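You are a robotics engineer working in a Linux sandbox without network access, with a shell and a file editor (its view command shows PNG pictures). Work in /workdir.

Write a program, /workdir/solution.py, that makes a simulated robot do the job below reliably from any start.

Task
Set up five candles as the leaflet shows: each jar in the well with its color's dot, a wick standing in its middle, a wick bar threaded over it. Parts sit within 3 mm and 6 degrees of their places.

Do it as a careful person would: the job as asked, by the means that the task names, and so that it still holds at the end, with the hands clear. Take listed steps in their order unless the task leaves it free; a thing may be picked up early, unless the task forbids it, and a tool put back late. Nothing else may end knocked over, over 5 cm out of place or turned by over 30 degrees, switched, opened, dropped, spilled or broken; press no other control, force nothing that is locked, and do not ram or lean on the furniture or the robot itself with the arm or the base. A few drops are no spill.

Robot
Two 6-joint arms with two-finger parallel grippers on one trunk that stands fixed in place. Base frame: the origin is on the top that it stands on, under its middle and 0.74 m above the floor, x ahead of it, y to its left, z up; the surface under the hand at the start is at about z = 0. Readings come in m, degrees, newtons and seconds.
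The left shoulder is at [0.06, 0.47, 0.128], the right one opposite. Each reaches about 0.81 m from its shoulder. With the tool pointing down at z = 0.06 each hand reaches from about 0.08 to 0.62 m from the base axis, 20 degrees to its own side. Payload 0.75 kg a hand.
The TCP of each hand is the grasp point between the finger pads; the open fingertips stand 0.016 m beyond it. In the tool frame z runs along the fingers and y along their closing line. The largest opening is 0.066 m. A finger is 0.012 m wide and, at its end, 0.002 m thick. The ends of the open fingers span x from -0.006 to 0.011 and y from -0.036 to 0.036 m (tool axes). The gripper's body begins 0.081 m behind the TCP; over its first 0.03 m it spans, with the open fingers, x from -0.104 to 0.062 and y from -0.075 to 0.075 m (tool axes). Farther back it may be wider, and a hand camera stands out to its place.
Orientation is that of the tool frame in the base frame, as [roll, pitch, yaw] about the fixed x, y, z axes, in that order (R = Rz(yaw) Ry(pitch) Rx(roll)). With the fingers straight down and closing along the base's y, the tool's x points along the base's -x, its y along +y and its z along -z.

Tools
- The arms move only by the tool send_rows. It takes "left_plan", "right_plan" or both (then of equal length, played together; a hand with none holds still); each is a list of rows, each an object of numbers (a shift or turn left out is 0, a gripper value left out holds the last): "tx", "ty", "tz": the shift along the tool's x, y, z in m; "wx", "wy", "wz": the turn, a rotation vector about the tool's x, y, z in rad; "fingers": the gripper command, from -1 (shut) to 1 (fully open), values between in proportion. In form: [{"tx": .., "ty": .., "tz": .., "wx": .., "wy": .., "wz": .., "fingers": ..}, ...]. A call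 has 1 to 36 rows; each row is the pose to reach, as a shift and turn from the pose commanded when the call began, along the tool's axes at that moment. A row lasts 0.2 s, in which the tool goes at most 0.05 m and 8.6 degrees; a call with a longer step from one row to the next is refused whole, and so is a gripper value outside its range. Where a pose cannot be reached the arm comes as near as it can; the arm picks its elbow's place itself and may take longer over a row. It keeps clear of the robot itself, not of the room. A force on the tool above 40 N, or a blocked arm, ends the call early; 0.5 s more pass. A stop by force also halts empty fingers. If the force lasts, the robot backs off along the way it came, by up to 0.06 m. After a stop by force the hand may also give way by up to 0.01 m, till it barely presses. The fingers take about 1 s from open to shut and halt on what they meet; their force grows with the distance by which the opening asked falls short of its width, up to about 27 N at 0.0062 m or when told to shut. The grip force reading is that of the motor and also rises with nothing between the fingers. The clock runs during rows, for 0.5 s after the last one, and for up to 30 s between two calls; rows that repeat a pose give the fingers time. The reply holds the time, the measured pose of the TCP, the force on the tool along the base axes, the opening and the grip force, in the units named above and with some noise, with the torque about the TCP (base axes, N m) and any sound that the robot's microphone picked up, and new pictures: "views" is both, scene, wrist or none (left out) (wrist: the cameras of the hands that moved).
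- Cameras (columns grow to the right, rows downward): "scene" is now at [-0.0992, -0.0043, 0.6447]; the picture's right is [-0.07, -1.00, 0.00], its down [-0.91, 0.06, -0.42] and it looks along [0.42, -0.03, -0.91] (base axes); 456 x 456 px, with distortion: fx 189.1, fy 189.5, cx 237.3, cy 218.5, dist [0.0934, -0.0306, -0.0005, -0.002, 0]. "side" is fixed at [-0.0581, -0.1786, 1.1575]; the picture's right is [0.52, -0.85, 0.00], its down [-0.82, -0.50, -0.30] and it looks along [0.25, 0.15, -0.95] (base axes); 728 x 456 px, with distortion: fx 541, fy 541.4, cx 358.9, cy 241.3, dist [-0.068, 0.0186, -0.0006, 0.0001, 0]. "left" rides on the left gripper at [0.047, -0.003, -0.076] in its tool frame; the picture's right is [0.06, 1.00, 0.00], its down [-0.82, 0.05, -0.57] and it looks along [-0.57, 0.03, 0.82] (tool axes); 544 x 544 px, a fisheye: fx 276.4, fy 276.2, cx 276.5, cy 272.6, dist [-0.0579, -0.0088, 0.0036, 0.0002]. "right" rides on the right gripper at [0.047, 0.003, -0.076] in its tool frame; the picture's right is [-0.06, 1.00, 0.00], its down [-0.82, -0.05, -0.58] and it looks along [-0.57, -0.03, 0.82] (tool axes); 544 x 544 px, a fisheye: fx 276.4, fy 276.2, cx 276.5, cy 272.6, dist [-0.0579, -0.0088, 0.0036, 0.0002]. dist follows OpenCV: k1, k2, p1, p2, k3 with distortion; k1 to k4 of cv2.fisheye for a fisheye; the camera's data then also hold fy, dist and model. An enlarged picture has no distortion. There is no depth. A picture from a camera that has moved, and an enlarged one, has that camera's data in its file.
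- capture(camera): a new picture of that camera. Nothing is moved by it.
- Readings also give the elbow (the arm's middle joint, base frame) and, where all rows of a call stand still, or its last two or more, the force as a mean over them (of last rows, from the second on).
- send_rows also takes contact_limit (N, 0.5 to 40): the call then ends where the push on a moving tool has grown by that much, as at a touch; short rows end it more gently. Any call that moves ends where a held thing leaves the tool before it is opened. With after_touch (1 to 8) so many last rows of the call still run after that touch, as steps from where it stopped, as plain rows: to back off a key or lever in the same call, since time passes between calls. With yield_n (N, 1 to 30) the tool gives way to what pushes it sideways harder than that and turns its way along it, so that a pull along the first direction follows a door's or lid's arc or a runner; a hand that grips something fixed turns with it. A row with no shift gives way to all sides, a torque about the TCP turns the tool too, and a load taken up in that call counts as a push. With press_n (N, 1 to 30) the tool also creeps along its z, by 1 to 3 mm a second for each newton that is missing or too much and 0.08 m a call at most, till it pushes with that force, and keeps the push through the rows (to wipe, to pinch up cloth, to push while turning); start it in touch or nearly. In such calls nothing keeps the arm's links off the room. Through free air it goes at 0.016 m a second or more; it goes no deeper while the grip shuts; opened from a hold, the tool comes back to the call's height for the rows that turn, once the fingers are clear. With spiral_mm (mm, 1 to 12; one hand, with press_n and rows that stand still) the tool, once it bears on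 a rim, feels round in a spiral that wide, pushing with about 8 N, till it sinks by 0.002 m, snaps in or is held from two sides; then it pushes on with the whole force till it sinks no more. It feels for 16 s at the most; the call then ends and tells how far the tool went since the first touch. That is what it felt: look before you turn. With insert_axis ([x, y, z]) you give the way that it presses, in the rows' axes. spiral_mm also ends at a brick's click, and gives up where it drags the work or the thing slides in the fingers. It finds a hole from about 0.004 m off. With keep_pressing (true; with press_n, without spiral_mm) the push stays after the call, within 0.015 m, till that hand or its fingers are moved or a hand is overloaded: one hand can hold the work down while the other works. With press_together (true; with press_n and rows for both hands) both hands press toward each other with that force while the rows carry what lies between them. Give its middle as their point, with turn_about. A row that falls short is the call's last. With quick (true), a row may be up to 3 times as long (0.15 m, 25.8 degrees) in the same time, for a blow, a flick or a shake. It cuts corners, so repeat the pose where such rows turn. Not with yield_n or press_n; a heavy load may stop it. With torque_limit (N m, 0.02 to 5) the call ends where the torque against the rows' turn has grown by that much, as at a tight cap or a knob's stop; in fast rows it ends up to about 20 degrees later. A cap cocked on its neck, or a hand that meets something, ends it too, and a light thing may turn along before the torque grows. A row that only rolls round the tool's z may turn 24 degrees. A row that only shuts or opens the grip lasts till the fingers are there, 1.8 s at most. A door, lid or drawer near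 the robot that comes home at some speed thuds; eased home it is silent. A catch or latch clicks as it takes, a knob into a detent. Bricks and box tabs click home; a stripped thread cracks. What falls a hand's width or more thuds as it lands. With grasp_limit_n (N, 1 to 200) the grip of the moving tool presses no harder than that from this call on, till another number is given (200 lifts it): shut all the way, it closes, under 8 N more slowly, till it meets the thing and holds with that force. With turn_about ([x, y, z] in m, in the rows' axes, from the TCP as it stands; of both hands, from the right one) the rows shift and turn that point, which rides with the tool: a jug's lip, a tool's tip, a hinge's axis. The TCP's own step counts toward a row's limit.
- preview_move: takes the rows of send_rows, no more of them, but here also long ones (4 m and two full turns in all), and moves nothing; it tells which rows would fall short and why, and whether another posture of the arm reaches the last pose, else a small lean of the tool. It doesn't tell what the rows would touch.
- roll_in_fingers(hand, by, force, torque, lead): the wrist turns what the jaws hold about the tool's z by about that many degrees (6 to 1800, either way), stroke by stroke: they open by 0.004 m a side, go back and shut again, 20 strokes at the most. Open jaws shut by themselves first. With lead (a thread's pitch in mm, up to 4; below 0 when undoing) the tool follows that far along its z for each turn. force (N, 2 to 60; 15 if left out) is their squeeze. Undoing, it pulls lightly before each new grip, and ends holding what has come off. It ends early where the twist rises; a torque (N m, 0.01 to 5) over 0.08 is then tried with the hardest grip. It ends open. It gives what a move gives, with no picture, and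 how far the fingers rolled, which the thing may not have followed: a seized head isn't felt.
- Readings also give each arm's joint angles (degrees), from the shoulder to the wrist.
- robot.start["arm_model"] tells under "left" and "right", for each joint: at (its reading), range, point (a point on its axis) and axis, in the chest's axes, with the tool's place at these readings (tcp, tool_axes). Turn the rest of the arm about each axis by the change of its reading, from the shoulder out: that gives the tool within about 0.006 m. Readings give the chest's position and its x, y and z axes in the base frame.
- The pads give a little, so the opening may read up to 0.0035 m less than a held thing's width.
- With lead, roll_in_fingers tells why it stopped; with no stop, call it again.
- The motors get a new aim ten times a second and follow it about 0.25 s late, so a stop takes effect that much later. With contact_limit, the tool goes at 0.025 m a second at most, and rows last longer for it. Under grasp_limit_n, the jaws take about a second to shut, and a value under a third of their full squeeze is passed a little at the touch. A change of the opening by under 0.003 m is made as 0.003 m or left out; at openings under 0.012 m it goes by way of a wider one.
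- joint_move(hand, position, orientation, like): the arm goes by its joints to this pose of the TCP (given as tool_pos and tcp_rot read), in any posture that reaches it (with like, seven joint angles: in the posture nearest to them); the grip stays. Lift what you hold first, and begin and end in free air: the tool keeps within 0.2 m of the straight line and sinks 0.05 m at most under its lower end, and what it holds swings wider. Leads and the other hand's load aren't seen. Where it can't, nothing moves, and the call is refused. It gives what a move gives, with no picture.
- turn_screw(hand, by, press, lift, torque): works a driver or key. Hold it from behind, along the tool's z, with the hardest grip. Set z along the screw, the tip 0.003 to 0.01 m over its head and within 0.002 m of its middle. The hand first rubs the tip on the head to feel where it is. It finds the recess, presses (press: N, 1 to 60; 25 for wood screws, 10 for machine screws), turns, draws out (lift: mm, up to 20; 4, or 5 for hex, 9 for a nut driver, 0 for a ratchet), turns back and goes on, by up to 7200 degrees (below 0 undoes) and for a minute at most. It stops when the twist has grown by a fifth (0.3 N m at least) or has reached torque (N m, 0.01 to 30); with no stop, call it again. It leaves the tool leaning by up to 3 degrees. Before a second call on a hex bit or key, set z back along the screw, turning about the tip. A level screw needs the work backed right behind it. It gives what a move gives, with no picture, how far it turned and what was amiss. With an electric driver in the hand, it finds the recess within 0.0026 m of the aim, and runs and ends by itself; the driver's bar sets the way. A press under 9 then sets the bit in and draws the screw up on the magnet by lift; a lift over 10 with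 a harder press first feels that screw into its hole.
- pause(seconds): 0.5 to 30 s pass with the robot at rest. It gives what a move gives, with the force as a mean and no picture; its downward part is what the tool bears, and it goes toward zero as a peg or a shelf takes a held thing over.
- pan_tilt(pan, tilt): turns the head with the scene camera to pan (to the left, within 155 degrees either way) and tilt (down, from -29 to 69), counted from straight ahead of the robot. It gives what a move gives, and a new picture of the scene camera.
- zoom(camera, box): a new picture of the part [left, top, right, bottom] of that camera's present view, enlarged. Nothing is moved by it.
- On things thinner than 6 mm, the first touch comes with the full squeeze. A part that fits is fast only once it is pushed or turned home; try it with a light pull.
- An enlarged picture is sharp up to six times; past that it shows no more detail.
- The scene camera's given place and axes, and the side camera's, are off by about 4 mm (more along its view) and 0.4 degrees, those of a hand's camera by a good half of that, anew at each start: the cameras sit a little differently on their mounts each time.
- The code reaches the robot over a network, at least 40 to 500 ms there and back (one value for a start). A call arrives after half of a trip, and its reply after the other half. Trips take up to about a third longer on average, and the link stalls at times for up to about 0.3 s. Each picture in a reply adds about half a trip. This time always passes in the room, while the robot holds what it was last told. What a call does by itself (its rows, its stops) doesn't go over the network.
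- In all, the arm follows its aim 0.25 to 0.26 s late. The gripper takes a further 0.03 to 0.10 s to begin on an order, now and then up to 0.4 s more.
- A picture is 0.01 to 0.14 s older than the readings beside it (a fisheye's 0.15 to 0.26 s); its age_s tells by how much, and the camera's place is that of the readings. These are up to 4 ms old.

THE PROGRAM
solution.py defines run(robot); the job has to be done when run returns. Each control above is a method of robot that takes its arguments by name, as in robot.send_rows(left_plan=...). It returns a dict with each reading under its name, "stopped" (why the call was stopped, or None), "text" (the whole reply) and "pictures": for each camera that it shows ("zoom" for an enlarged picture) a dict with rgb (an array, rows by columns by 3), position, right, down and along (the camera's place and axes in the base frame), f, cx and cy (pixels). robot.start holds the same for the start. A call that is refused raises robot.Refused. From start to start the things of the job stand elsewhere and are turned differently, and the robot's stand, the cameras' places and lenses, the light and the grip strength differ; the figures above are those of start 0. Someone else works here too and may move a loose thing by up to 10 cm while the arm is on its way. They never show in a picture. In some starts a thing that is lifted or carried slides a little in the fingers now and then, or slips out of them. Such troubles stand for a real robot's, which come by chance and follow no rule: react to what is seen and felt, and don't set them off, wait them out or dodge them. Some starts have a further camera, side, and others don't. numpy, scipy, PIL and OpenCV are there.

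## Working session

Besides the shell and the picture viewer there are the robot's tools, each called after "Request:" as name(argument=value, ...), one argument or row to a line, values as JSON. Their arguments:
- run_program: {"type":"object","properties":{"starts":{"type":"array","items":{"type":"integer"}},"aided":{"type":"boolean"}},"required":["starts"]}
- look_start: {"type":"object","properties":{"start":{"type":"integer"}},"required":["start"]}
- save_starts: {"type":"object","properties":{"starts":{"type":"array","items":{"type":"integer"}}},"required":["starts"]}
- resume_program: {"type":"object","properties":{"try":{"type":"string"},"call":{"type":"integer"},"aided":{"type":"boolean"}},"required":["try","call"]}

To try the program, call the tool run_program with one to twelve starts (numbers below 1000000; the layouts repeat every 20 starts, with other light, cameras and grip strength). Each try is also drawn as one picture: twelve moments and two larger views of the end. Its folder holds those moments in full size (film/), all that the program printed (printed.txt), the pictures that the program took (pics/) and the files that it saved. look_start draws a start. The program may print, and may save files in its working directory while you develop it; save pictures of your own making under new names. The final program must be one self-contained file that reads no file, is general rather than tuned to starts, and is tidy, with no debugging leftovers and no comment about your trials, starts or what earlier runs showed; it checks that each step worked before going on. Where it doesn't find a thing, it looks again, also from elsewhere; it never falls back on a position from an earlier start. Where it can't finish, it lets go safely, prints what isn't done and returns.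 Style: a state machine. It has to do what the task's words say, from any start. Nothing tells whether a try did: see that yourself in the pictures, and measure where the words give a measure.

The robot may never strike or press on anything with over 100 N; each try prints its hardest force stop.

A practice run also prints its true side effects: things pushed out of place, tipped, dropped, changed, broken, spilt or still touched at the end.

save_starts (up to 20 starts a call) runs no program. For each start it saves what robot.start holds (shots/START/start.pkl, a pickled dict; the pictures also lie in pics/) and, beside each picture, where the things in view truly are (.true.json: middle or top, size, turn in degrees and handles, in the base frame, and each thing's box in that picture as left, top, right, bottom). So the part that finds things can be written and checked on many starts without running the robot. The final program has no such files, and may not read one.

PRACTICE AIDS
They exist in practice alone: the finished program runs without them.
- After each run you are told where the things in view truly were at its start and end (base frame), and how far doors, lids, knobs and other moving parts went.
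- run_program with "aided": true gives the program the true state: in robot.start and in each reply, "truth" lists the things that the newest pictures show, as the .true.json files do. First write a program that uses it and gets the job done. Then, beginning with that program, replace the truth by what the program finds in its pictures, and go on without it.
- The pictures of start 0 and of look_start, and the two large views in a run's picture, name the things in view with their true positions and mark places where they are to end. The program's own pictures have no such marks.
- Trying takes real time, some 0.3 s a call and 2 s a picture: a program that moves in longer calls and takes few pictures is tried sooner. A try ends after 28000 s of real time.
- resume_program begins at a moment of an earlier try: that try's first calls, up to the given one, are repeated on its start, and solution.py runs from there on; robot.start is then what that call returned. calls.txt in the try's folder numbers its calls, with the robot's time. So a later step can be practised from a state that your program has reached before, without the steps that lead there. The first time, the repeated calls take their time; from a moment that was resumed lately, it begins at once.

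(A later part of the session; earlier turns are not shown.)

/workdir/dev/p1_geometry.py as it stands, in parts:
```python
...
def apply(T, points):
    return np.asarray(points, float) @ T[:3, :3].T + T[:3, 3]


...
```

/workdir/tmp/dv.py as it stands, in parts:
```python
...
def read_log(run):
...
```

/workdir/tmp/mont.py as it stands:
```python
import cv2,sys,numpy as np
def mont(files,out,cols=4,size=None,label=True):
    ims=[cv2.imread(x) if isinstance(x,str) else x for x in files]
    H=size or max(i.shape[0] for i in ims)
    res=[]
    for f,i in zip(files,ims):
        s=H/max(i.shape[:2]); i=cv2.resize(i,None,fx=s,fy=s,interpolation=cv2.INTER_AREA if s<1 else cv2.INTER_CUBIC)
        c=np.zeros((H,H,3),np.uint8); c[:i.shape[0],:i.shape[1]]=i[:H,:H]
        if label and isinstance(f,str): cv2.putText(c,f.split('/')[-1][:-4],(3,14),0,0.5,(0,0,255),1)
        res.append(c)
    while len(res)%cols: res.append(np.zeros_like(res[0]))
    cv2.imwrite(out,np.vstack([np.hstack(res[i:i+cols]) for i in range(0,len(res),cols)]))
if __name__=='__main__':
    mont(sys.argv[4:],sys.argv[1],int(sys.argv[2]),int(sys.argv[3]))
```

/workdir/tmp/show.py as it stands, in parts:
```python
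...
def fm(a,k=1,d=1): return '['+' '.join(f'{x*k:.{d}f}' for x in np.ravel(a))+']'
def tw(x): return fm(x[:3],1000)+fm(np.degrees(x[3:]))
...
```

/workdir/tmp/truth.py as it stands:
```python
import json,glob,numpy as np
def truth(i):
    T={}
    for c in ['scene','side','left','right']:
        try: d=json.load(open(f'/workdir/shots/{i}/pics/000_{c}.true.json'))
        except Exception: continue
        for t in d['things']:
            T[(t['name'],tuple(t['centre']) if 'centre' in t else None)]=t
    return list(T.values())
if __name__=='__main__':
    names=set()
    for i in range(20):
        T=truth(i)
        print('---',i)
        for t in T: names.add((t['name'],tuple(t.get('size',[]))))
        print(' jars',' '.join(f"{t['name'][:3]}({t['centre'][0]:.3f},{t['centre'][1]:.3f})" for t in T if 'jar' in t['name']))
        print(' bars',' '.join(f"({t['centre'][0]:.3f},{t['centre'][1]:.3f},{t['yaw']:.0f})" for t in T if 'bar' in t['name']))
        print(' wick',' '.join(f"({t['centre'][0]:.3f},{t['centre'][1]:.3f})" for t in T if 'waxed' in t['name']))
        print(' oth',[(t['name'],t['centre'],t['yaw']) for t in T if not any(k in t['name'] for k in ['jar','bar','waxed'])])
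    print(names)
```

```bash
cd /workdir; cat dev/p7_job.py; cat dev/rec.py dev/build.sh tmp/show.py
```

```text
# ---------------------------------------------------------------- the job

class Lost(Exception):
    """A part is not where it was thought to be."""


class Job:
    """A state machine: each state is a method that returns the next one."""

    def __init__(self, robot):
        self.robot = robot
        self.arms = [Arm(robot, side) for side in ('left', 'right')]
        self.slate, self.colours, self.holder, self.leaflets, self.tiles = None, None, None, [], []
        self.loose, self.placed = [], {}
        self.arm = self.part = self.held = self.well = self.spot = self.grasp = None
        self.setbacks = 0

    def run(self):
        state = self.prepare
        while state:
            self.robot.note('state', state.__name__, self.part and self.part.name, self.arm and self.arm.side, self.well)
            try:
                state = state()
            except (Blocked, Lost, self.robot.Refused) as trouble:
                print(f'{state.__name__}: {trouble}')
                self.setbacks += 1
                state = self.recover if self.setbacks < 4 else None

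    # -- what is known

    def planner(self, without=None, entering=True):
        fixed = [Thing(pose(), POLE_BOXES)] + [Thing(pose(arm.shoulder * (1, 1, 0)), ARM_BASE_BOXES) for arm in self.arms]
        if self.slate is not None:
            fixed.append(Thing(self.slate @ pose(((SLATE_NEAR + SLATE_FAR) / 2, 0, 0)), SLATE_BOXES))
        things = fixed + self.leaflets + [self.holder] + self.loose + list(self.placed.values())
        below = self.placed.get((Jar, self.well)) if isinstance(without, Bar) and entering else None
        return Planner([thing for thing in things if thing not in (None, without, below)])

    def seat(self, kind, well, slate=None):
        return (self.slate if slate is None else slate) @ pose((0, well_place(well)[1], kind.seat))

    def zoom(self, wide, centre, half):
        corners = wide.pixels(np.asarray(centre) + grid([-half, half], [-half, half], [0]))
        size = wide.usable.shape[0] - 1
        reach = min(np.ptp(corners, axis=0).max(), size) / 2
        middle = np.clip((corners.min(0) + corners.max(0)) / 2, reach, size - reach)
        box = [int(v) for v in (*(middle - reach), *(middle + reach))]
        return View(self.robot.zoom(camera='scene', box=box)['pictures']['zoom'])

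    def look(self, arm):
        """A view from the hand. Where it shows the slate well, the arm is placed in the world by that."""
        arm.drift = np.eye(4)
        view = arm.look()
        parts = [part.body(arm.tool @ self.held if part is self.part and self.held is not None else part.T)
                 for part in self.loose + list(self.placed.values()) if not isinstance(part, Wick)]
        bare = arm.past_hand(view).without(parts, 4)
        if len(arm.sightings) < 3:
            limit = 4 if arm.sightings else 8
            angles = np.radians(np.arange(-limit, limit + 0.1, 0.6))
            turns = grid(angles, angles, np.radians(np.arange(-limit, limit + 1, 2))) @ view.T[:3, :3].T @ self.slate[:3, :3]
            eye = apply(inv(self.slate), view.T[:3, 3])
            start = search(bare, self.slate, slate_outline, np.c_[np.cross(eye, turns), turns], 3)
            fit = Fit([bare], start, slate_outline, [0.02] * 3 + [0.1] * 3, (10, 8, 5, 3, 2, 2))
        else:
            fit = Fit([bare], self.slate, slate_outline, [0.002] * 3 + [0.006] * 3, (8, 5, 3, 2, 2))
        self.robot.note('slate', arm.side, fit.quality, fit.matched.sum(), twist_of(inv(self.slate) @ fit.T))
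        if fit.quality > 0.45 and fit.matched.sum() > 50:
            arm.drift = self.slate @ inv(arm.learn(view, fit, self.slate))
            view.T = arm.tool @ arm.mount()
        self.robot.note('view', view.T, arm.mount(), arm.opening, arm.drift)
        return view

    def travel(self, arm, goal, opening=None):
        arm.drift, points = np.eye(4), hand_points(max(arm.opening, opening or 0))
        if self.held is not None and arm is self.arm:
            points = np.vstack([points, apply(self.held, self.part.points)])
        planner = self.planner(self.part if self.held is not None else None, False)
        arm.move(*planner.route(arm, goal, points), opening=opening)

    def park(self, arm):
        goal = tool_pose((0.21, 0.5 * arm.sign, 0.28))
        if np.linalg.norm(way(arm.tool, goal)[:3]) > 0.03:
            self.travel(arm, goal)

    # -- states

    def prepare(self):
        for arm in self.arms:
            goal = tool_pose((0.21, 0.5 * arm.sign, 0.28))
            arm.move(arm.drawn_in(raised(arm.tool, max(0.28 - arm.tool[2, 3], 0))), goal, opening=FULL_OPENING)
            arm.jump(goal)
        return self.survey

    def survey(self):
        for arm in self.arms:
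            self.park(arm)
        wide = View(self.robot.pan_tilt(pan=-10, tilt=60)['pictures']['scene'])
        self.tiles = [self.zoom(wide, (0.29, y, 0), 0.27) for y in (0.2, -0.1, -0.42)]
        fit = find_slate(self.tiles[1])[0]
        if self.slate is None:
            self.slate = pose(fit.T[:3, 3] * (1, 1, 0), about('z', heading(fit.T[:3, 0])))
        for view in self.tiles:
            view.T = self.slate @ inv(fit.T) @ view.T
        dots = self.tiles[1].pixels(apply(self.slate, [well_place(well) + (DOT_X, 0, 0) for well in range(5)]))
        self.colours = self.colours or [COLOURS[k] for k in np.argmax([sample(self.tiles[1].paint(c), dots) for c in COLOURS], 0)]
        self.loose = []
        for well, colour in enumerate(self.colours):
            if (Jar, well) not in self.placed:
                fit = max((fit for view in self.tiles for fit in find_jars(view, colour)), key=lambda fit: fit.quality * fit.seen.mean())
                self.loose.append(Jar(on_table(fit.T), colour))
        bars = []
        for fit in sorted((fit for view in self.tiles for fit in find_bars(view)), key=lambda fit: -fit.matched.sum() / len(fit.seen)):
            if fit.quality > 0.8 and all(apart(fit.T[:3, 3], bar.place) > 0.03 for bar in bars):
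                bars.append(Bar(on_table(fit.T)))
        self.loose += bars
        fit, view = max(((fit, view) for view in self.tiles for fit in find_holder(view)), key=lambda item: item[0].matched.sum())
        self.holder = Thing(on_table(fit.T), HOLDER_BOXES)
        slots = [self.holder.T @ pose((k * HOLDER_PITCH, 0, HOLDER_FLOOR)) for k in range(-2, 3)]
        self.loose += [Wick(T) for T in slots if whiteness(view, T) > 0.5]
        self.leaflets = self.leaflets or [Thing(T, LEAFLET_BOXES) for T in find_leaflets(self.tiles[2])]
        self.robot.note('survey', self.slate, self.colours, [(p.name, p.T) for p in self.loose], self.holder.T, [t.T for t in self.leaflets])
        return self.calibrate

    def calibrate(self):
        for arm in self.arms[::-1]:
            if not arm.sightings:
                self.clear_for(arm)
                self.travel(arm, tool_pose((0.22, 0.25 * arm.sign, 0.2), -50 * arm.sign))
                arm.find_mount()
                along = np.clip(apply(inv(self.slate), arm.shoulder)[1], -0.12, 0.12)
                for swing, tilt, height, shift in ((0, 15, 0.29, 0), (-45, 0, 0.25, 0), (45, 10, 0.25, 0.08), (0, 25, 0.23, 0.2)):
                    centre = apply(self.slate, (0, along + shift * (arm.sign < 0), 0))
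                    yaw = heading(centre - arm.shoulder) + swing
                    eye = centre + about('z', yaw) @ (-height * np.tan(np.radians(tilt + 8)), 0, height)
                    self.travel(arm, arm.drawn_in(tool_pose(eye, yaw, tilt) @ pose(-arm.nominal_mount[:3, 3])))
                    self.look(arm)
        return self.choose

    def clear_for(self, arm):
        for other in self.arms:
            if other is not arm:
                self.park(other)

    def direct(self, planner, part, start, goal, rise, arms=None):
        """The cheapest way to take the part from one pose to another in one grip: cost, arm and the tool's first pose."""
        best = (np.inf, None, None)
        for arm in arms or self.arms:
            for tilt in part.tilts:
                cost = (tilt / 20) ** 2 * (2 if isinstance(part, Bar) and rise > 0.03 else 1)
                if cost < best[0]:
                    first, tool = planner.hold(arm, part, start, 0.02, part.grip(tilt))
                    if cost + first < best[0]:
                        cost += first + planner.hold(arm, part, goal, rise, part.grip(tilt))[0]
                        best = min(best, (cost, arm, tool), key=lambda item: item[0])
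        return best

    def spots(self, planner, part):
        """Poses on the bare table, between the arms, where the part may be put down for a moment."""
        found = []
        bare = [Overhead(view, 0, 0.01).take(view.paint('table')) for view in self.tiles]
        points, bare = Overhead(self.tiles[0], 0, 0.01).points, np.max(bare, 0) > 0.5
        for place in grid(np.arange(0.12, 0.46, 0.02), np.arange(-0.2, 0.21, 0.02), [0]):
            room = planner.gap(place[None]) - max(part.boxes[0][0], part.boxes[0][2])
            if room > 0.015:
                reach = max(apart(place, arm.shoulder) for arm in self.arms)
                found.append((reach - 2 * min(room, 0.04), place))
        chosen = []
        for _, place in sorted(found, key=lambda item: item[0]):
            if len(chosen) < 8 and all(apart(place, other) > 0.05 for other in chosen):
                chosen.append(place)
        yaws = [0] if len(part.turns) > 2 else None
        return [pose(place, about('z', yaw)) for place in chosen
                for yaw in yaws or [heading(place - arm.shoulder) for arm in self.arms]]

    def choose(self):
        self.part = self.held = self.spot = None
        todo = [(kind, well) for kind in STAGES for well in range(5) if (kind, well) not in self.placed]
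        if not todo:
            return self.finish
        kind, self.well = todo[0]
        parts = [part for part in self.loose if isinstance(part, kind) and (kind is not Jar or part.colour == self.colours[self.well])]
        if not parts:
            raise Lost('no part')
        goal, rise = self.seat(kind, self.well), kind.entry - kind.seat
        plans = [(*self.direct(self.planner(part), part, part.T, goal, rise), part, None) for part in parts]
        if min(plan[0] for plan in plans) > 6:
            for part in parts:
                planner = self.planner(part)
                for spot in self.spots(planner, part):
                    second = self.direct(planner, part, spot, goal, rise)[0]
                    if second + 3 < min(plan[0] for plan in plans):
                        first, arm, tool = self.direct(planner, part, part.T, spot, 0.02)
                        plans.append((0.5 * first + second + 3, arm, tool, part, spot))
        cost, arm, tool, part, spot = min(plans, key=lambda plan: plan[0])
        if arm is None:
            raise Lost('no way')
        self.arm, self.part, self.spot, self.grasp = arm, part, spot, inv(part.T) @ tool
        self.robot.note('plan', part.name, arm.side, cost, tool, spot)
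        return self.approach

    def approach(self):
        arm, part = self.arm, self.part
        self.clear_for(arm)
        self.travel(arm, arm.drawn_in(part.T @ self.grasp @ pose((0, 0, -part.clear - 0.035))), part.opening)
        fits = [fit for fit in part.find(arm.past_hand(self.look(arm)), around(part.place, 0.14)) if fit.quality > part.good]
        self.robot.note('find', [(fit.quality, fit.T) for fit in fits], part.T)
        if not fits:
            raise Lost(f'{part.name} not found')
        found = min(fits, key=lambda fit: apart(fit.T[:3, 3], part.place)).T
        moved = apart(found[:3, 3], part.place)
        if moved > 0.01:
            part.T = on_table(found)
            return self.choose
        part.T = self.like(found, part.T)
        return self.take

    def like(self, T, old):
        """The pose T stood upright and turned, as its symmetry allows, to resemble the old one."""
        angle = heading(old[:3, 0]) if len(self.part.turns) > 2 else heading(old[:3, 0]) + wrap(heading(T[:3, 0]) - heading(old[:3, 0]), 180)
        return pose(T[:3, 3], about('z', angle))

    def take(self):
        arm, part = self.arm, self.part
        back = pose((0, 0, -part.clear))
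        arm.move(part.T @ self.grasp @ back, speed=0.08)
        fit = part.refit(arm.past_hand(self.look(arm)), part.T)
        self.robot.note('near', fit.quality, fit.T, part.T)
        if fit.quality < part.good:
            raise Lost(f'{part.name} not found')
        part.T = self.like(fit.T, part.T)
        arm.settle(part.T @ self.grasp @ back, within=0.002, height=0.008, tries=2)
        arm.learn_lag(*arm.move(part.T @ self.grasp, speed=0.04))
        arm.settle(part.T @ self.grasp, within=0.001, height=0.0015, tries=5)
        arm.grip(0)
        self.robot.note('gripped', arm.opening, arm.tool)
        if not -0.0036 < arm.opening - part.width < 0.002:
            raise Lost(f'{part.name} not gripped')
        facing = pose(part.place, about('z', heading(arm.tool[:3, 1]) - 90))
        self.held = inv(arm.tool) @ facing
        self.held[1, 3] = 0
        arm.move(raised(arm.tool, 0.02), speed=0.05)
        self.see_held()
        return self.carry

    def see_held(self):
        """Measures how the part lies in the hand."""
        arm, part = self.arm, self.part
        view = self.look(arm)
        guess = arm.tool @ self.held
        fit, T = part.in_hand(view, guess)
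        self.robot.note('held', fit.quality, T, guess, arm.opening)
        if fit.quality < 0.45 or arm.opening < part.width - 0.0036:
            raise Lost(f'{part.name} not in the hand')
        self.held = inv(arm.tool) @ T
        return view

    def carry(self):
        arm, part = self.arm, self.part
        goal, rise = (self.seat(part, self.well), part.entry - part.seat) if self.spot is None else (self.spot, 0.02)
        tool = self.planner(part).hold(arm, part, goal, rise, inv(self.held))[1]
        if tool is None:
            raise Blocked('no way')
        self.target = tool @ self.held
        self.travel(arm, raised(tool, rise))
        return self.put_down if self.spot is not None else {Jar: self.insert_jar, Wick: self.insert_wick, Bar: self.thread_bar}[type(part)]

    def put_down(self):
        arm = self.arm
        self.see_held()
        arm.move(raised(self.target, 0.004) @ inv(self.held), speed=0.04)
        arm.move(raised(self.target, -0.002) @ inv(self.held), speed=0.015)
        self.let_go()
        return self.choose

    def let_go(self):
        arm, part = self.arm, self.part
        part.T, self.held = upright(arm.tool @ self.held), None
        arm.grip(part.opening)
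        arm.move(arm.drawn_in(arm.tool @ pose((0, 0, -part.clear - 0.01))), speed=0.06)

    def align(self, goal, above, within, point=np.eye(4)):
        """Brings a point of the held part above a goal, from where it will sink right onto that."""
        arm = self.arm
        for _ in range(4):
            arm.settle(goal, self.held @ point, above, within)
            self.see_held()
            miss = arm.miss(goal, self.held @ point, above)
            self.robot.note('align', miss)
            if np.hypot(*miss[:2]) < 1.3 * within and abs(miss[2]) < 0.0025:
                break

    def height(self):
        """How far the held part is above its seat."""
        return (self.arm.tool @ self.held)[2, 3] - self.target[2, 3]

    def insert_jar(self):
        arm, depth = self.arm, SLATE_TOP - WELL_FLOOR
        self.see_held()
        for _ in range(4):
            self.align(raised(self.target, depth - 0.001), 0.0045, 0.0007)
            arm.sink(self.height() - depth + 0.004, self.held[:3, 3])
            self.robot.note('down', 0, way(self.target, arm.tool @ self.held), arm.aim - arm.q)
            arm.move(raised(self.target, -0.004) @ inv(self.held), speed=0.015)
            self.robot.note('down', 1, way(self.target, arm.tool @ self.held), arm.aim - arm.q)
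            self.see_held()
            if self.height() < 0.003:
                break
            arm.move(raised(self.target, depth + 0.012) @ inv(self.held), speed=0.04)
        self.let_go()
        return self.check

    def insert_wick(self):
        arm = self.arm
        self.see_held()
        self.target[:2, 3] = self.placed[Jar, self.well].place[:2]
        arm.move(raised(self.target, 0.02) @ inv(self.held), speed=0.05)
        self.see_held()
        self.align(self.target, 0.004, 0.0007)
        arm.sink(self.height() + 0.001, self.held[:3, 3])
        self.robot.note('down', 0, way(self.target, arm.tool @ self.held), arm.aim - arm.q)
        self.see_held()
        self.let_go()
        return self.check

    def thread_bar(self):
        arm, wick = self.arm, self.placed[Wick, self.well]
        under = pose(BAR_FOOT * UP)
        rise = Bar.entry - Bar.seat
        arm.move(raised(self.target, rise) @ pose((0.03, 0.022, 0)) @ inv(self.held), speed=0.06)
        view = self.see_held()
        fit = find_wick(arm.past_hand(view).without([self.part.body(arm.tool @ self.held)]), wick.T, 0.003)
        tip = apply(fit.T, WICK_H * UP)
        self.robot.note('tip', fit.quality, tip - apply(wick.T, WICK_H * UP), fit.T)
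        goal = pose(tip - 0.001 * UP, self.target[:3, :3])
        arm.move(raised(goal, 0.014) @ inv(self.held @ under), speed=0.05)
        for _ in range(4):
            self.align(goal, 0.0045, 0.0007, under)
            arm.sink((arm.tool @ self.held @ under)[2, 3] - goal[2, 3] + 0.006, (self.held @ under)[:3, 3])
            self.robot.note('down', 0, way(goal, arm.tool @ self.held @ under), arm.aim - arm.q)
            self.see_held()
            if (arm.tool @ self.held @ under)[2, 3] < goal[2, 3] - 0.002:
                break
        self.target[:2, 3] = self.placed[Jar, self.well].place[:2]
        arm.move(raised(self.target, 0.01) @ inv(self.held), speed=0.02)
        arm.settle(raised(self.target, BAR_FOOT), self.held, 0.003, 0.001, tries=4)
        arm.move(raised(self.target, -0.002) @ inv(self.held), speed=0.015)
        self.robot.note('down', 1, way(self.target, arm.tool @ self.held), arm.aim - arm.q)
        self.see_held()
        self.let_go()
        return self.check

    def check(self):
        arm, part = self.arm, self.part
        view = arm.past_hand(self.look(arm))
        goal = self.seat(part, self.well)
        fit = Fit([view.tinted() if isinstance(part, Jar) else view], goal, part.outline,
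                  [0.003, 0.003, 0.002, 0.03, 0.03, part.spread[5]], (8, 6, 4, 3, 2, 2))
        self.robot.note('check', fit.quality, way(goal, fit.T))
        part.T = pose((*fit.T[:2, 3], goal[2, 3]), goal[:3, :3])
        self.loose.remove(part)
        self.placed[type(part), self.well] = part
        return self.choose

    def recover(self):
        if self.held is not None:
            return None
        if self.arm:
            self.arm.grip(FULL_OPENING)
            self.arm.move(self.arm.drawn_in(raised(self.arm.tool, 0.04)), speed=0.06)
        return self.survey

    def finish(self):
        for arm in self.arms:
            self.park(arm)


def on_table(T):
    return pose(T[:3, 3] * (1, 1, 0), about('z', heading(T[:3, 0])))


STAGES = (Jar, Wick, Bar)


def run(robot):
    Job(robot).run()


import pickle as _pickle, traceback as _tb
class Recorder:
    def __init__(self, robot):
        self._robot, self._log, self.start, self.Refused = robot, [], robot.start, robot.Refused
        self._log.append(('start', {}, dict(robot.start)))
    def __getattr__(self, name):
        def call(**k):
            try: r = getattr(self._robot, name)(**k)
            except self.Refused as e:
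                self._log.append((name, k, str(e))); raise
            self._log.append((name, k, {**r, 'pictures': {c: {a: b for a, b in p.items() if a != 'rgb'} for c, p in (r.get('pictures') or {}).items()}}))
            return r
        return call
    def note(self, *a): self._log.append(('note', {}, a))
_inner = run
def run(robot):
    r = Recorder(robot)
    try: _inner(r)
    except Exception: print(_tb.format_exc()[-900:])
    finally: _pickle.dump(r._log, open('log.pkl', 'wb'))
#!/bin/sh
cd /workdir/dev; cat p[1-9]_*.py $1 rec.py > ../solution.py; python3 -m py_compile ../solution.py
from dv import *
def fm(a,k=1,d=1): return '['+' '.join(f'{x*k:.{d}f}' for x in np.ravel(a))+']'
def tw(x): return fm(x[:3],1000)+fm(np.degrees(x[3:]))
def ps(T): return fm(T[:3,3],1000)+f' lean{lean(T):.1f} yaw{heading(T[:3,0]):.0f}'
def lines(run):
    log=read_log(run); out=[]; c=0; f=''
    for i,(n,k,r) in enumerate(log[1:],1):
        if n!='note':
            c+=1
            if isinstance(r,dict):
                for p in r['pictures'].values(): f=(p['file'] or '').split('/')[-1][:3]
                if r.get('stopped'): out.append((c,'STOP',r['stopped']))
            else: out.append((c,'REFUSED',r))
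            continue
        t=r[0]
        if t=='state': s=str(r[1:])
        elif t=='settle': s=f'{r[1]} {tw(r[2])}'
        elif t=='slate': s=f'p{f} q{r[2]:.2f} n{r[3]} {tw(r[4])}'
        elif t in('near','held'): s=f'p{f} q{r[1]:.2f} {tw(way(r[3],r[2]))} lean{lean(r[2]):.1f}'+(f' open{r[4]*1000:.1f}' if len(r)>4 else '')
        elif t=='find': s=f'p{f} '+' '.join(f'q{q:.2f} {tw(way(r[2],T))}' for q,T in r[1])
        elif t=='align': s=tw(r[1])
        elif t=='down': s=f'{r[1]*1000:.1f} {tw(r[2])} lag{fm(np.degrees(r[3]),1,2)}'
        elif t=='check': s=f'p{f} q{r[1]:.2f} {tw(r[2])}'
        elif t=='plan': s=f'{r[1]} {r[2]} cost{r[3]:.1f} tilt{180-lean(r[4]):.0f} at{fm(r[4][:3,3],1000,0)} spot{None if r[5] is None else fm(r[5][:2,3],1000,0)}'
        elif t=='gripped': s=f'{r[1]*1000:.1f}'
        elif t in('view','survey'): continue
        else: s=f'p{f} '+' '.join(ps(x) if getattr(x,'shape',0)==(4,4) else tw(x) if getattr(x,'shape',0)==(6,) else fm(x,1000) if isinstance(x,np.ndarray) else f'{x:.4g}' if isinstance(x,(float,np.floating)) else str(x) for x in r[1:])
        out.append((c,t,s))
    return out
if __name__=='__main__':
    a=sys.argv; lo,hi=(int(a[2]),int(a[3])) if len(a)>3 else (0,1e9); only=a[4].split(',') if len(a)>4 else None
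    for c,t,s in lines(a[1]):
        if lo<=c<=hi and (only is None or t in only or t.isupper()): print(c,t,s)
```

```bash
cd /workdir/tmp; cat dv.py; python3 show.py 020_start0 0 1000 | grep -v "settle" | cut -c1-170 | tail -95
```

```text
import sys,json,glob,pickle,time
src=''.join(open(f).read() for f in sorted(glob.glob('/workdir/dev/p[1-9]_*.py')))
exec(compile(src,'prog','exec'))
from mont import mont
from truth import truth
np.set_printoptions(precision=2,suppress=True,linewidth=200)
def load(f):
    f=f[:-4] if f.endswith('.png') else f
    p=json.load(open(f+'.json')); p['rgb']=cv2.imread(f+'.png')[:,:,::-1].copy(); return p
def bgr(v): return np.clip(v.rgb[:,:,::-1],0,255).astype(np.uint8).copy()
def draw(v,T,outline,im=None,k=1,col=None):
    if im is None: im=cv2.resize(bgr(v),None,fx=k,fy=k,interpolation=cv2.INTER_CUBIC)
    uv,n,_=linearise(v,T,outline); off,w,seen=nearest_edges(v,uv,n,2)
    for p,o,ww,s in zip(uv,off,w,seen):
        if np.abs(p).max()<3000: cv2.circle(im,tuple(int(((a+.5)*k-.5)*8) for a in p),7,col or ((255,0,255) if not s else (0,255,255) if ww>0 and abs(o)<1 else (0,0,255)),-1,shift=3)
    return im
def crop(im,v,P,half,k=1):
    c=(v.pixels(P)*k).astype(int); im=cv2.copyMakeBorder(im,half,half,half,half,0); c=np.clip(c,0,im.shape[0]-2*half)
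    return im[c[1]:c[1]+2*half,c[0]:c[0]+2*half]
def read_log(run):
    run=sorted(glob.glob(f'/workdir/runs/{run}*'),key=len)[0]
    log=pickle.load(open(run+'/log.pkl','rb')); files=[f for f in sorted(glob.glob(run+'/pics/*.png'),key=lambda f:int(f.split('/')[-1].split('_')[0])) if '/000_' not in f]
    for n,k,r in log[1:]:
        if isinstance(r,dict):
            for c,p in r['pictures'].items():
                f=files.pop(0) if files else None; p['file']=f
                assert f is None or f.endswith(c+'.png'),(f,c)
    return log
def pic(p): return p if 'rgb' in p else {**p,'rgb':cv2.imread(p['file'])[:,:,::-1].copy()}
class Start:
    def __init__(s,log): s.start=log[0][2]
138 held p167 q0.72 [-0.1 -0.1 -0.0][-0.1 0.1 -0.0] lean0.3 open55.4
138 align [-0.4 0.1 1.6][0.3 -0.1 0.2]
139 down 0.0 [-1.5 0.5 6.1][0.3 0.4 -0.1] lag[0.01 -0.35 -0.59 -0.01 0.38 -0.08]
140 down 1000.0 [-0.9 -0.6 -0.5][0.0 0.2 0.1] lag[-0.02 -0.55 0.53 -0.34 -0.91 0.08]
141 slate p171 q0.51 n79 [-0.3 0.1 0.0][-0.1 -0.1 -0.1]
141 held p171 q0.69 [0.1 0.8 0.1][0.8 -0.1 -0.0] lean0.6 open55.4
143 state ('check', 'green jar', 'left', 2)
144 slate p174 q0.99 n168 [0.5 -0.1 0.3][-0.1 -0.1 0.1]
144 check p174 q0.88 [-0.3 1.1 0.1][1.2 0.8 0.0]
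144 state ('choose', 'green jar', 'left', 2)
144 plan blue jar left cost2.1 tilt20 at[256 214 52] spotNone
144 state ('approach', 'blue jar', 'left', 3)
147 slate p177 q0.52 n77 [-2.5 0.8 -1.0][-0.0 -0.1 -0.0]
147 find p177 q0.84 [-0.2 0.3 1.4][0.1 0.1 0.0]
147 state ('take', 'blue jar', 'left', 3)
149 slate p179 q0.41 n61 [-1.0 -0.1 -0.7][-0.1 0.0 0.1]
149 near p179 q0.76 [-1.1 -0.4 -2.1][0.4 0.4 -0.0] lean0.6
154 gripped 53.6
156 slate p187 q0.26 n39 [-1.1 -0.1 -0.3][-0.1 -0.0 0.0]
156 held p187 q0.65 [0.8 -0.8 -0.2][-0.5 -0.7 -0.0] lean1.0 open53.6
156 state ('carry', 'blue jar', 'left', 3)
158 state ('insert_jar', 'blue jar', 'left', 3)
159 slate p191 q0.41 n63 [-0.1 0.5 -0.9][-0.0 0.0 0.0]
159 held p191 q0.63 [-0.1 0.4 -0.0][1.7 0.8 0.0] lean2.4 open53.6
168 slate p201 q0.31 n48 [0.1 -0.1 -0.2][-0.0 -0.0 -0.0]
168 held p201 q0.66 [-0.7 0.7 0.4][0.3 0.5 -0.0] lean0.5 open53.6
168 align [0.5 -2.3 2.6][-0.2 -0.5 -0.0]
174 slate p207 q0.32 n49 [-0.0 0.1 0.0][-0.0 0.0 -0.0]
174 held p207 q0.57 [0.5 -0.8 -0.4][-0.4 -0.2 -0.0] lean0.6 open53.6
174 align [-1.3 -0.5 1.9][0.5 0.3 0.2]
179 slate p213 q0.40 n62 [-0.1 0.0 -0.2][-0.0 0.1 -0.0]
179 held p213 q0.62 [0.1 0.0 -0.0][0.0 -0.1 0.0] lean0.4 open53.6
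179 align [-1.0 -1.0 -1.4][0.4 -0.1 -0.3]
181 slate p215 q0.42 n65 [0.1 0.1 -0.3][-0.1 0.1 -0.0]
181 held p215 q0.62 [0.0 -0.0 -0.0][0.0 -0.0 0.0] lean0.4 open53.6
181 align [-1.1 -0.8 -1.6][0.4 -0.0 -0.3]
182 down 0.0 [0.2 -3.0 10.7][-0.7 -0.0 0.2] lag[0.04 -0.67 -0.22 -0.10 0.12 0.15]
183 down 1000.0 [0.7 -4.7 8.4][-1.4 -0.5 -0.2] lag[-0.04 -0.15 0.30 -0.12 -0.23 -0.11]
184 slate p218 q0.44 n68 [-0.4 0.0 -0.3][-0.1 0.1 -0.0]
184 held p218 q0.61 [0.0 -0.0 0.0][-0.0 -0.0 0.0] lean1.7 open53.6
189 slate p223 q0.38 n58 [0.4 0.1 0.6][-0.1 0.0 0.0]
189 held p223 q0.59 [0.0 -0.0 -0.0][-0.0 0.0 0.0] lean0.2 open53.6
189 align [-1.3 -1.4 -1.1][-0.0 -0.2 0.0]
192 slate p227 q0.38 n59 [0.1 -0.0 -0.4][-0.0 0.0 -0.0]
192 held p227 q0.59 [-0.1 -0.0 0.0][-0.0 0.0 -0.0] lean0.3 open53.6
192 align [-1.5 -1.2 0.4][0.3 0.1 0.1]
200 slate p235 q0.34 n52 [-0.0 0.0 -0.2][-0.0 -0.0 -0.0]
200 held p235 q0.59 [0.1 0.1 0.0][0.0 -0.1 0.0] lean0.2 open53.6
200 align [-1.4 -1.8 1.0][0.2 0.1 -0.0]
205 slate p240 q0.40 n61 [-0.0 0.7 -0.0][-0.0 0.0 0.0]
205 held p240 q0.60 [-0.0 -0.0 -0.0][-0.0 -0.0 0.0] lean0.3 open53.6
205 align [-1.1 -1.5 -0.3][0.3 0.0 -0.1]
206 down 0.0 [0.3 2.4 9.5][0.5 -0.0 0.1] lag[-0.08 -0.76 0.12 0.03 -0.14 0.01]
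207 down 1000.0 [-1.0 -1.3 -0.3][-0.4 0.1 -0.1] lag[-0.12 -0.62 -0.16 -0.05 -0.31 -0.11]
208 slate p244 q0.30 n47 [-0.3 -0.2 -0.3][-0.0 -0.0 -0.0]
208 held p244 q0.56 [0.5 -1.5 1.9][-2.0 -0.8 0.0] lean2.7 open53.6
210 state ('check', 'blue jar', 'left', 3)
211 slate p247 q0.72 n111 [0.5 0.1 0.1][-0.0 -0.0 0.0]
211 check p247 q0.58 [0.6 -2.7 -1.8][-1.5 0.3 0.0]
211 state ('choose', 'blue jar', 'left', 3)
211 plan purple jar left cost3.4 tilt10 at[442 343 52] spot[340 -0]
211 state ('approach', 'purple jar', 'left', 4)
213 slate p249 q0.00 n0 [0.0 0.0 0.0][0.0 0.0 0.0]
213 find p249 q0.86 [-3.7 1.7 -1.2][0.1 0.2 0.0]
213 state ('take', 'purple jar', 'left', 4)
215 slate p251 q0.00 n0 [0.0 0.0 0.0][0.0 0.0 0.0]
215 near p251 q0.80 [-0.4 -0.1 -0.5][0.5 0.6 -0.0] lean0.8
223 gripped 53.7
225 slate p262 q0.00 n0 [0.0 0.0 0.0][0.0 0.0 0.0]
225 held p262 q0.74 [0.9 0.0 -1.5][0.4 0.7 0.0] lean0.8 open53.7
225 state ('carry', 'purple jar', 'left', 4)
226 state ('put_down', 'purple jar', 'left', 4)
227 slate p264 q0.00 n0 [0.0 0.0 0.0][0.0 0.0 0.0]
227 held p264 q0.64 [-0.0 -0.1 0.0][-0.0 -0.1 0.0] lean0.1 open53.7
231 state ('choose', 'purple jar', 'left', 4)
231 plan purple jar right cost0.3 tilt10 at[339 1 50] spotNone
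231 state ('approach', 'purple jar', 'right', 4)
236 slate p274 q0.08 n11 [0.2 -0.5 -0.5][-0.0 -0.0 -0.0]
236 find p274 q0.88 [2.4 -0.4 1.8][-0.0 0.0 59.9]
236 state ('take', 'purple jar', 'right', 4)
238 slate p276 q0.01 n1 [-0.2 -0.0 0.2][0.0 0.0 0.0]
238 near p276 q0.74 [-0.3 -0.0 -1.1][-0.2 0.1 0.0] lean0.2
240 gripped 53.7
242 slate p281 q0.00 n0 [0.0 0.0 -0.0][-0.0 -0.0 -0.0]
242 held p281 q0.66 [0.2 0.1 0.0][-0.2 0.1 0.0] lean0.9 open53.7
242 state ('carry', 'purple jar', 'right', 4)
243 state ('insert_jar', 'purple jar', 'right', 4)
244 slate p283 q0.48 n71 [-0.8 -0.1 0.1][-0.0 0.0 0.1]
244 held p283 q0.66 [-0.7 -1.4 -3.3][-0.7 0.2 -0.0] lean0.7 open53.6
252 slate p291 q0.44 n65 [-0.6 0.2 0.1][0.0 0.0 0.1]
252 held p291 q0.73 [0.1 0.1 -0.1][-0.0 -0.1 -0.0] lean0.3 open53.6
252 align [0.2 -0.5 -1.1][-0.1 0.2 -0.0]
253 down 0.0 [1.5 2.4 11.7][-0.0 -0.2 0.2] lag[0.07 1.17 -0.29 0.01 -0.19 0.19]
254 STOP stopped in row 10 (right hand): the force on the tool passed its limit at 43 N (the readings are from after the stop); the commanded pose is now the measured one
254 state ('recover', 'purple jar', 'right', 4)
```

```bash
cd /workdir; ls runs/020_start0 runs/020_start0/film | head -40; tail -5 runs/020_start0/calls.txt | cut -c1-300
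```

```text
runs/020_start0:
calls.txt
film
film.png
log.pkl
pics
printed.txt
solution.py

runs/020_start0/film:
00_0s.png
01_24s.png
02_49s.png
03_75s.png
04_104s.png
05_134s.png
06_154s.png
07_197s.png
08_245s.png
09_304s.png
10_378s.png
11_446s.png
250 439.4 s send_rows
251 441.6 s send_rows
252 441.6 s capture
253 443.7 s send_rows
254 446.2 s send_rows
```

```bash
cd /workdir/tmp; cat > a1.py <<'E'
from show import *
log=read_log('020_start0'); c=0
for n,k,r in log[1:]:
    if n=='note': 
        if c>=243 and r[0]=='settle': print('   settle',r[1],tw(r[2]))
        continue
    c+=1
    if c>=242 and isinstance(r,dict):
        if 'right_force' in r: print(c,n,r['right_tool_pos'],r['right_tcp_rot'],r['right_force'],r['right_joint angles'],r['right_opening'])
        if r.get('truth'):
            print('    ',[(t['name'],t.get('middle')) for t in r['truth'] if 'purple' in t['name'] or 'blue' in t['name']])
E
python3 a1.py | cut -c1-250; cat mont.py truth.py | head -40
```

```text
     [('blue candle jar', None), ('purple candle jar', None)]
243 send_rows [0.2105, -0.2143, 0.0943] [178.9, 10.1, -122.2] [-0.3, 0.5, 4.3] [58.9, -11.7, 0.0, 130.1, 1.1, 51.5, 0.4] 0.0536
     [('blue candle jar', None), ('purple candle jar', None)]
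     [('blue candle jar', None), ('purple candle jar', None)]
   settle 0 [2.6 7.0 -15.3][0.7 0.0 -0.4]
245 send_rows [0.2127, -0.2076, 0.0809] [178.3, 10.6, -123.3] [0.7, -0.4, 3.4] [59.0, -9.2, 0.0, 130.7, 1.7, 47.9, 1.1] 0.0536
     [('blue candle jar', None), ('purple candle jar', None)]
   settle 1 [-2.0 -4.1 -1.5][-0.1 -0.1 0.5]
246 send_rows [0.2113, -0.211, 0.0813] [178.7, 10.8, -122.4] [1.3, -0.3, 4.2] [59.0, -10.1, 0.0, 131.5, 1.4, 47.8, 0.4] 0.0536
     [('blue candle jar', None), ('purple candle jar', None)]
   settle 2 [-0.9 -0.5 -1.9][-0.0 0.3 -0.3]
247 send_rows [0.2091, -0.2124, 0.0807] [178.7, 10.2, -122.3] [0.4, 0.0, -2.3] [59.2, -10.1, 0.0, 131.5, 1.4, 48.4, 0.5] 0.0536
     [('blue candle jar', None), ('purple candle jar', None)]
   settle 3 [1.4 1.3 -1.3][0.5 -0.0 -0.4]
248 send_rows [0.2097, -0.2123, 0.0809] [178.7, 10.3, -122.2] [-2.3, -2.2, -3.0] [59.1, -10.1, 0.0, 131.5, 1.4, 48.4, 0.3] 0.0536
     [('blue candle jar', None), ('purple candle jar', None)]
   settle 4 [0.8 1.2 -1.5][0.4 0.0 -0.5]
249 send_rows [0.2099, -0.2121, 0.0811] [178.7, 10.3, -122.2] [-1.6, -2.2, -1.4] [59.1, -10.1, 0.0, 131.4, 1.4, 48.3, 0.3] 0.0536
     [('blue candle jar', None), ('purple candle jar', None)]
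   settle 5 [0.7 1.0 -1.7][0.4 0.0 -0.5]
250 send_rows [0.2112, -0.2107, 0.0815] [178.5, 10.9, -122.2] [0.0, 1.3, -1.4] [58.9, -10.1, 0.0, 131.4, 1.7, 47.8, -0.1] 0.0536
     [('blue candle jar', None), ('purple candle jar', None)]
   settle 6 [-0.7 -0.9 -2.1][-0.2 0.2 -0.5]
251 send_rows [0.2108, -0.2114, 0.0805] [178.6, 10.8, -122.8] [1.6, 0.5, 3.7] [59.1, -10.0, 0.0, 131.7, 1.4, 47.6, 0.8] 0.0536
     [('blue candle jar', None), ('purple candle jar', None)]
   settle 7 [-0.5 -0.3 -1.1][-0.1 0.2 0.1]
     [('blue candle jar', None), ('purple candle jar', None)]
253 send_rows [0.2111, -0.2111, 0.0786] [178.6, 10.7, -122.6] [-6.0, -10.1, 12.4] [59.0, -9.7, 0.0, 131.7, 1.5, 47.3, 0.5] 0.0536
     [('blue candle jar', None), ('purple candle jar', None)]
254 send_rows [0.2119, -0.2113, 0.0754] [178.6, 12.3, -122.4] [0.0, -1.5, 0.6] [58.8, -10.1, 0.0, 133.1, 1.6, 44.8, 0.0] 0.0536
     [('blue candle jar', None), ('purple candle jar', None)]
import cv2,sys,numpy as np
def mont(files,out,cols=4,size=None,label=True):
    ims=[cv2.imread(x) if isinstance(x,str) else x for x in files]
    H=size or max(i.shape[0] for i in ims)
    res=[]
    for f,i in zip(files,ims):
        s=H/max(i.shape[:2]); i=cv2.resize(i,None,fx=s,fy=s,interpolation=cv2.INTER_AREA if s<1 else cv2.INTER_CUBIC)
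        c=np.zeros((H,H,3),np.uint8); c[:i.shape[0],:i.shape[1]]=i[:H,:H]
        if label and isinstance(f,str): cv2.putText(c,f.split('/')[-1][:-4],(3,14),0,0.5,(0,0,255),1)
        res.append(c)
    while len(res)%cols: res.append(np.zeros_like(res[0]))
    cv2.imwrite(out,np.vstack([np.hstack(res[i:i+cols]) for i in range(0,len(res),cols)]))
if __name__=='__main__':
    mont(sys.argv[4:],sys.argv[1],int(sys.argv[2]),int(sys.argv[3]))
import json,glob,numpy as np
def truth(i):
    T={}
    for c in ['scene','side','left','right']:
        try: d=json.load(open(f'/workdir/shots/{i}/pics/000_{c}.true.json'))
        except Exception: continue
        for t in d['things']:
            T[(t['name'],tuple(t['centre']) if 'centre' in t else None)]=t
    return list(T.values())
if __name__=='__main__':
    names=set()
    for i in range(20):
        T=truth(i)
        print('---',i)
        for t in T: names.add((t['name'],tuple(t.get('size',[]))))
        print(' jars',' '.join(f"{t['name'][:3]}({t['centre'][0]:.3f},{t['centre'][1]:.3f})" for t in T if 'jar' in t['name']))
        print(' bars',' '.join(f"({t['centre'][0]:.3f},{t['centre'][1]:.3f},{t['yaw']:.0f})" for t in T if 'bar' in t['name']))
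        print(' wick',' '.join(f"({t['centre'][0]:.3f},{t['centre'][1]:.3f})" for t in T if 'waxed' in t['name']))
        print(' oth',[(t['name'],t['centre'],t['yaw']) for t in T if not any(k in t['name'] for k in ['jar','bar','waxed'])])
    print(names)
```

View /workdir/runs/020_start0/film.png

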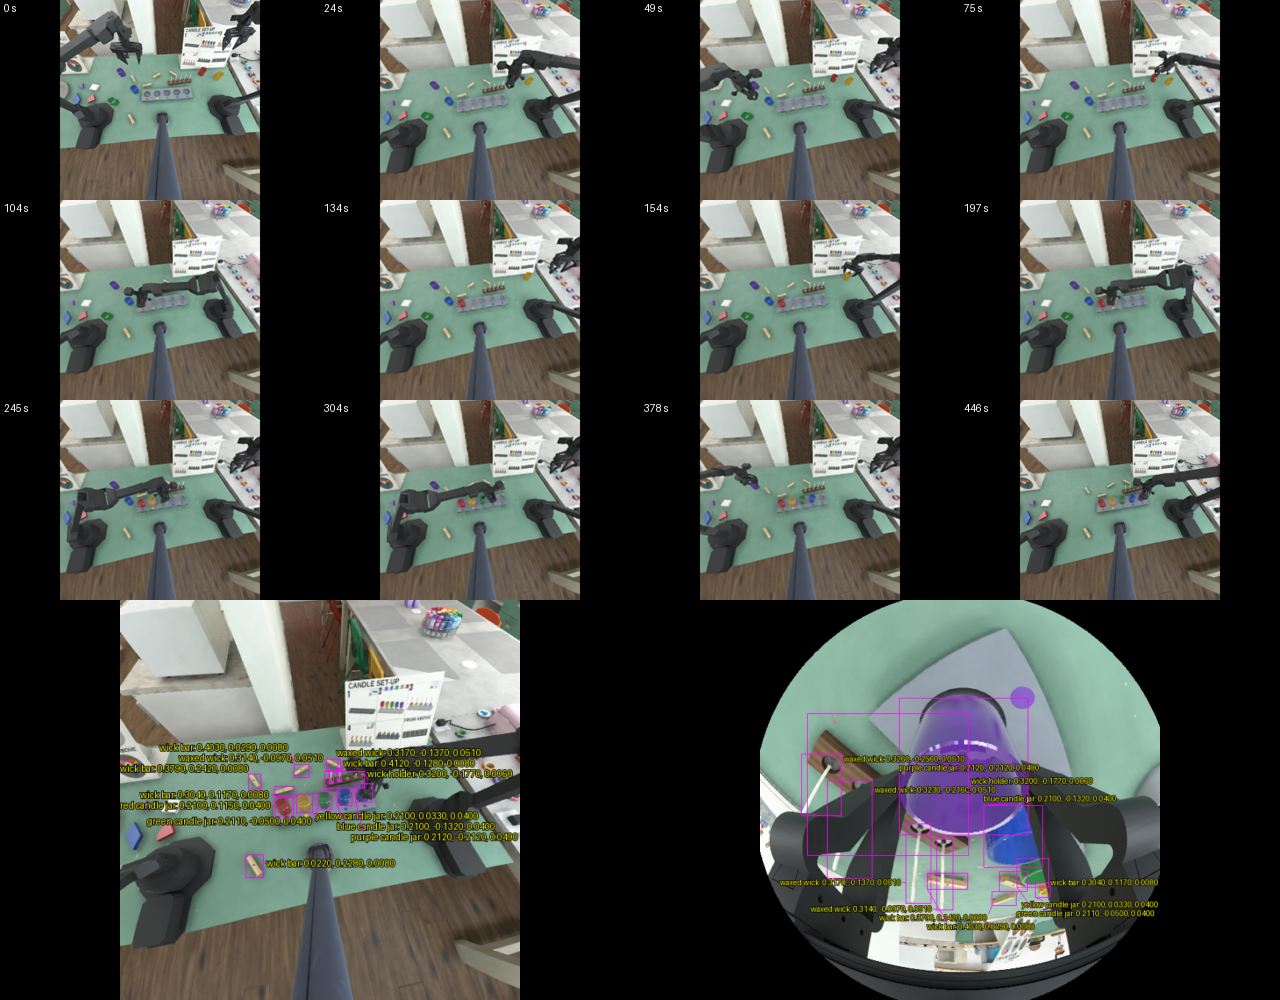

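```bash
cd /workdir/tmp; cat > a2.py <<'E'
from show import *
for run in sys.argv[1:]:
  log=read_log(run); c=0; tr=None; name=None
  for n,k,r in log[1:]:
    if n=='note': 
        if r[0]=='state': name=r[2]; side=r[3]; st=r[1]
        if r[0]=='slate': q=r[2:4]
        if r[0] in('held','near') and tr:
            t=[t for t in tr if name.split()[0] in t['name']]
            mid=apply(r[2],(0,0,{'wick':.045,'bar':.008}.get(name,.031)))
            if t:
                t=min(t,key=lambda t:np.linalg.norm(np.array(t['centre'])-mid))
                print(c,st,r[0],name,side,f'q{r[1]:.2f} slate q{q[0]:.2f} n{q[1]}','est-true',fm(mid-t['centre'],1000),fm(t['centre'],1000,0))
        continue
    c+=1
    if isinstance(r,dict) and r.get('truth') and r['pictures']: tr=r['truth']
E
python3 a2.py 020_start0 020_start4 | cut -c1-150
```

```text
37 take near red jar right q0.73 slate q0.00 n0 est-true [5.5 -0.3 -1.1] [394 -389 31]
41 take held red jar right q0.60 slate q0.00 n0 est-true [4.8 0.7 -1.6] [393 -391 49]
44 insert_jar held red jar right q0.67 slate q0.64 n99 est-true [4.5 -0.5 -0.6] [208 113 65]
53 insert_jar held red jar right q0.70 slate q0.56 n86 est-true [3.9 -0.5 -0.1] [210 115 52]
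56 insert_jar held red jar right q0.53 slate q0.49 n76 est-true [4.1 -0.0 -0.5] [210 114 40]
64 take near yellow jar right q0.22 slate q0.00 n0 est-true [-51.5 4.3 1.4] [393 -522 31]
76 take near yellow jar right q0.80 slate q0.00 n0 est-true [5.4 -2.0 -0.7] [393 -522 31]
82 take held yellow jar right q0.69 slate q0.00 n0 est-true [6.2 -1.2 -1.1] [391 -521 49]
85 insert_jar held yellow jar right q0.68 slate q0.77 n118 est-true [4.3 -0.3 0.4] [209 31 68]
92 insert_jar held yellow jar right q0.70 slate q0.62 n95 est-true [4.2 -0.5 0.4] [210 33 51]
95 insert_jar held yellow jar right q0.72 slate q0.60 n93 est-true [4.0 -0.9 0.2] [210 34 48]
103 insert_jar held yellow jar right q0.72 slate q0.63 n97 est-true [4.4 -0.2 -0.3] [210 33 52]
106 insert_jar held yellow jar right q0.64 slate q0.57 n88 est-true [4.5 -0.6 -0.7] [210 33 40]
116 take near green jar left q0.87 slate q0.00 n0 est-true [0.5 0.4 1.8] [160 364 31]
121 take held green jar left q0.60 slate q0.00 n0 est-true [0.8 1.2 1.3] [161 363 50]
124 insert_jar held green jar left q0.70 slate q0.58 n89 est-true [4.5 -0.0 0.0] [212 -48 65]
129 insert_jar held green jar left q0.69 slate q0.53 n82 est-true [4.3 0.7 0.4] [212 -50 50]
138 insert_jar held green jar left q0.72 slate q0.53 n81 est-true [4.5 0.4 -0.1] [211 -51 51]
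141 insert_jar held green jar left q0.69 slate q0.51 n79 est-true [4.3 0.4 -0.2] [211 -50 40]
149 take near blue jar left q0.76 slate q0.41 n61 est-true [2.8 0.5 -0.7] [253 213 31]
156 take held blue jar left q0.65 slate q0.26 n39 est-true [2.1 -0.4 -1.0] [255 214 50]
159 insert_jar held blue jar left q0.63 slate q0.41 n63 est-true [5.6 0.0 -0.1] [210 -130 63]
168 insert_jar held blue jar left q0.66 slate q0.31 n48 est-true [5.0 0.8 -0.1] [210 -131 50]
174 insert_jar held blue jar left q0.57 slate q0.32 n49 est-true [5.4 0.2 -0.4] [211 -132 51]
179 insert_jar held blue jar left q0.62 slate q0.40 n62 est-true [5.4 0.1 -0.1] [211 -132 54]
181 insert_jar held blue jar left q0.62 slate q0.42 n65 est-true [5.5 -0.0 -0.9] [211 -132 55]
184 insert_jar held blue jar left q0.61 slate q0.44 n68 est-true [4.7 0.3 -0.7] [212 -135 49]
189 insert_jar held blue jar left q0.59 slate q0.38 n58 est-true [4.8 0.4 -0.4] [212 -132 54]
192 insert_jar held blue jar left q0.59 slate q0.38 n59 est-true [4.7 -0.4 -0.9] [212 -131 53]
200 insert_jar held blue jar left q0.59 slate q0.34 n52 est-true [4.6 0.2 -0.5] [212 -131 52]
205 insert_jar held blue jar left q0.60 slate q0.40 n61 est-true [5.5 0.8 -0.2] [211 -132 53]
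208 insert_jar held blue jar left q0.56 slate q0.30 n47 est-true [5.2 -0.5 1.5] [210 -132 40]
215 take near purple jar left q0.80 slate q0.00 n0 est-true [0.7 2.8 -1.7] [437 342 31]
225 take held purple jar left q0.74 slate q0.00 n0 est-true [1.8 2.6 -3.3] [437 343 50]
227 put_down held purple jar left q0.64 slate q0.00 n0 est-true [3.3 1.0 -1.3] [336 0 50]
238 take near purple jar right q0.74 slate q0.01 n1 est-true [5.1 -0.7 -1.0] [336 1 31]
242 take held purple jar right q0.66 slate q0.00 n0 est-true [4.7 -0.2 -0.7] [335 -1 47]
244 insert_jar held purple jar right q0.66 slate q0.48 n71 est-true [5.0 -0.5 2.8] [211 -215 65]
252 insert_jar held purple jar right q0.73 slate q0.44 n65 est-true [5.2 -1.0 2.6] [211 -211 51]
39 take near red jar right q0.80 slate q1.00 n137 est-true [-9.0 -4.4 1.2] [241 -466 31]
43 take held red jar right q0.72 slate q0.72 n92 est-true [-8.8 -3.3 0.6] [241 -467 51]
46 insert_jar held red jar right q0.64 slate q0.87 n134 est-true [-4.6 -4.0 0.0] [259 -38 63]
50 insert_jar held red jar right q0.66 slate q0.84 n130 est-true [-4.6 -4.3 0.7] [260 -35 51]
53 insert_jar held red jar right q0.68 slate q0.71 n109 est-true [-4.4 -4.3 0.6] [260 -35 39]
61 take near yellow jar right q0.82 slate q0.00 n0 est-true [-9.0 -5.2 0.7] [316 -585 31]
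66 take held yellow jar right q0.72 slate q0.00 n0 est-true [-9.4 -4.3 0.9] [317 -586 50]
69 insert_jar held yellow jar right q0.72 slate q0.93 n144 est-true [-5.4 -4.0 0.2] [259 -117 67]
72 insert_jar held yellow jar right q0.72 slate q0.91 n140 est-true [-5.6 -3.8 0.2] [261 -116 51]
75 insert_jar held yellow jar right q0.70 slate q0.74 n114 est-true [-5.1 -4.1 0.5] [260 -117 39]
82 take near green jar right q0.68 slate q0.00 n0 est-true [-3.9 -2.1 0.8] [130 122 31]
89 take held green jar right q0.51 slate q0.00 n0 est-true [-3.7 -1.1 -0.5] [129 121 48]
92 insert_jar held green jar right q0.51 slate q0.85 n131 est-true [-6.0 -2.7 -1.6] [260 -200 72]
96 insert_jar held green jar right q0.64 slate q0.75 n116 est-true [-6.1 -3.6 -0.0] [262 -199 55]
99 insert_jar held green jar right q0.54 slate q0.52 n80 est-true [-6.0 -2.7 1.7] [260 -200 40]
107 take near blue jar right q0.64 slate q0.00 n0 est-true [-3.6 -3.6 -0.6] [334 105 31]
112 take held blue jar right q0.63 slate q0.00 n0 est-true [-2.7 -3.4 -1.8] [332 105 49]
115 insert_jar held blue jar right q0.54 slate q0.99 n135 est-true [-6.2 -3.5 -0.6] [260 -282 71]
118 insert_jar held blue jar right q0.53 slate q0.89 n119 est-true [-6.1 -3.1 -0.7] [261 -280 54]
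122 insert_jar held blue jar right q0.49 slate q0.86 n115 est-true [-6.4 -3.4 -0.5] [261 -281 53]
125 insert_jar held blue jar right q0.49 slate q0.64 n85 est-true [-4.7 -1.9 1.1] [260 -281 40]
135 take near purple jar left q0.88 slate q0.00 n0 est-true [-5.1 -2.2 -0.2] [394 217 31]
140 take held purple jar left q0.70 slate q0.00 n0 est-true [-4.5 -2.1 -0.5] [393 217 49]
```

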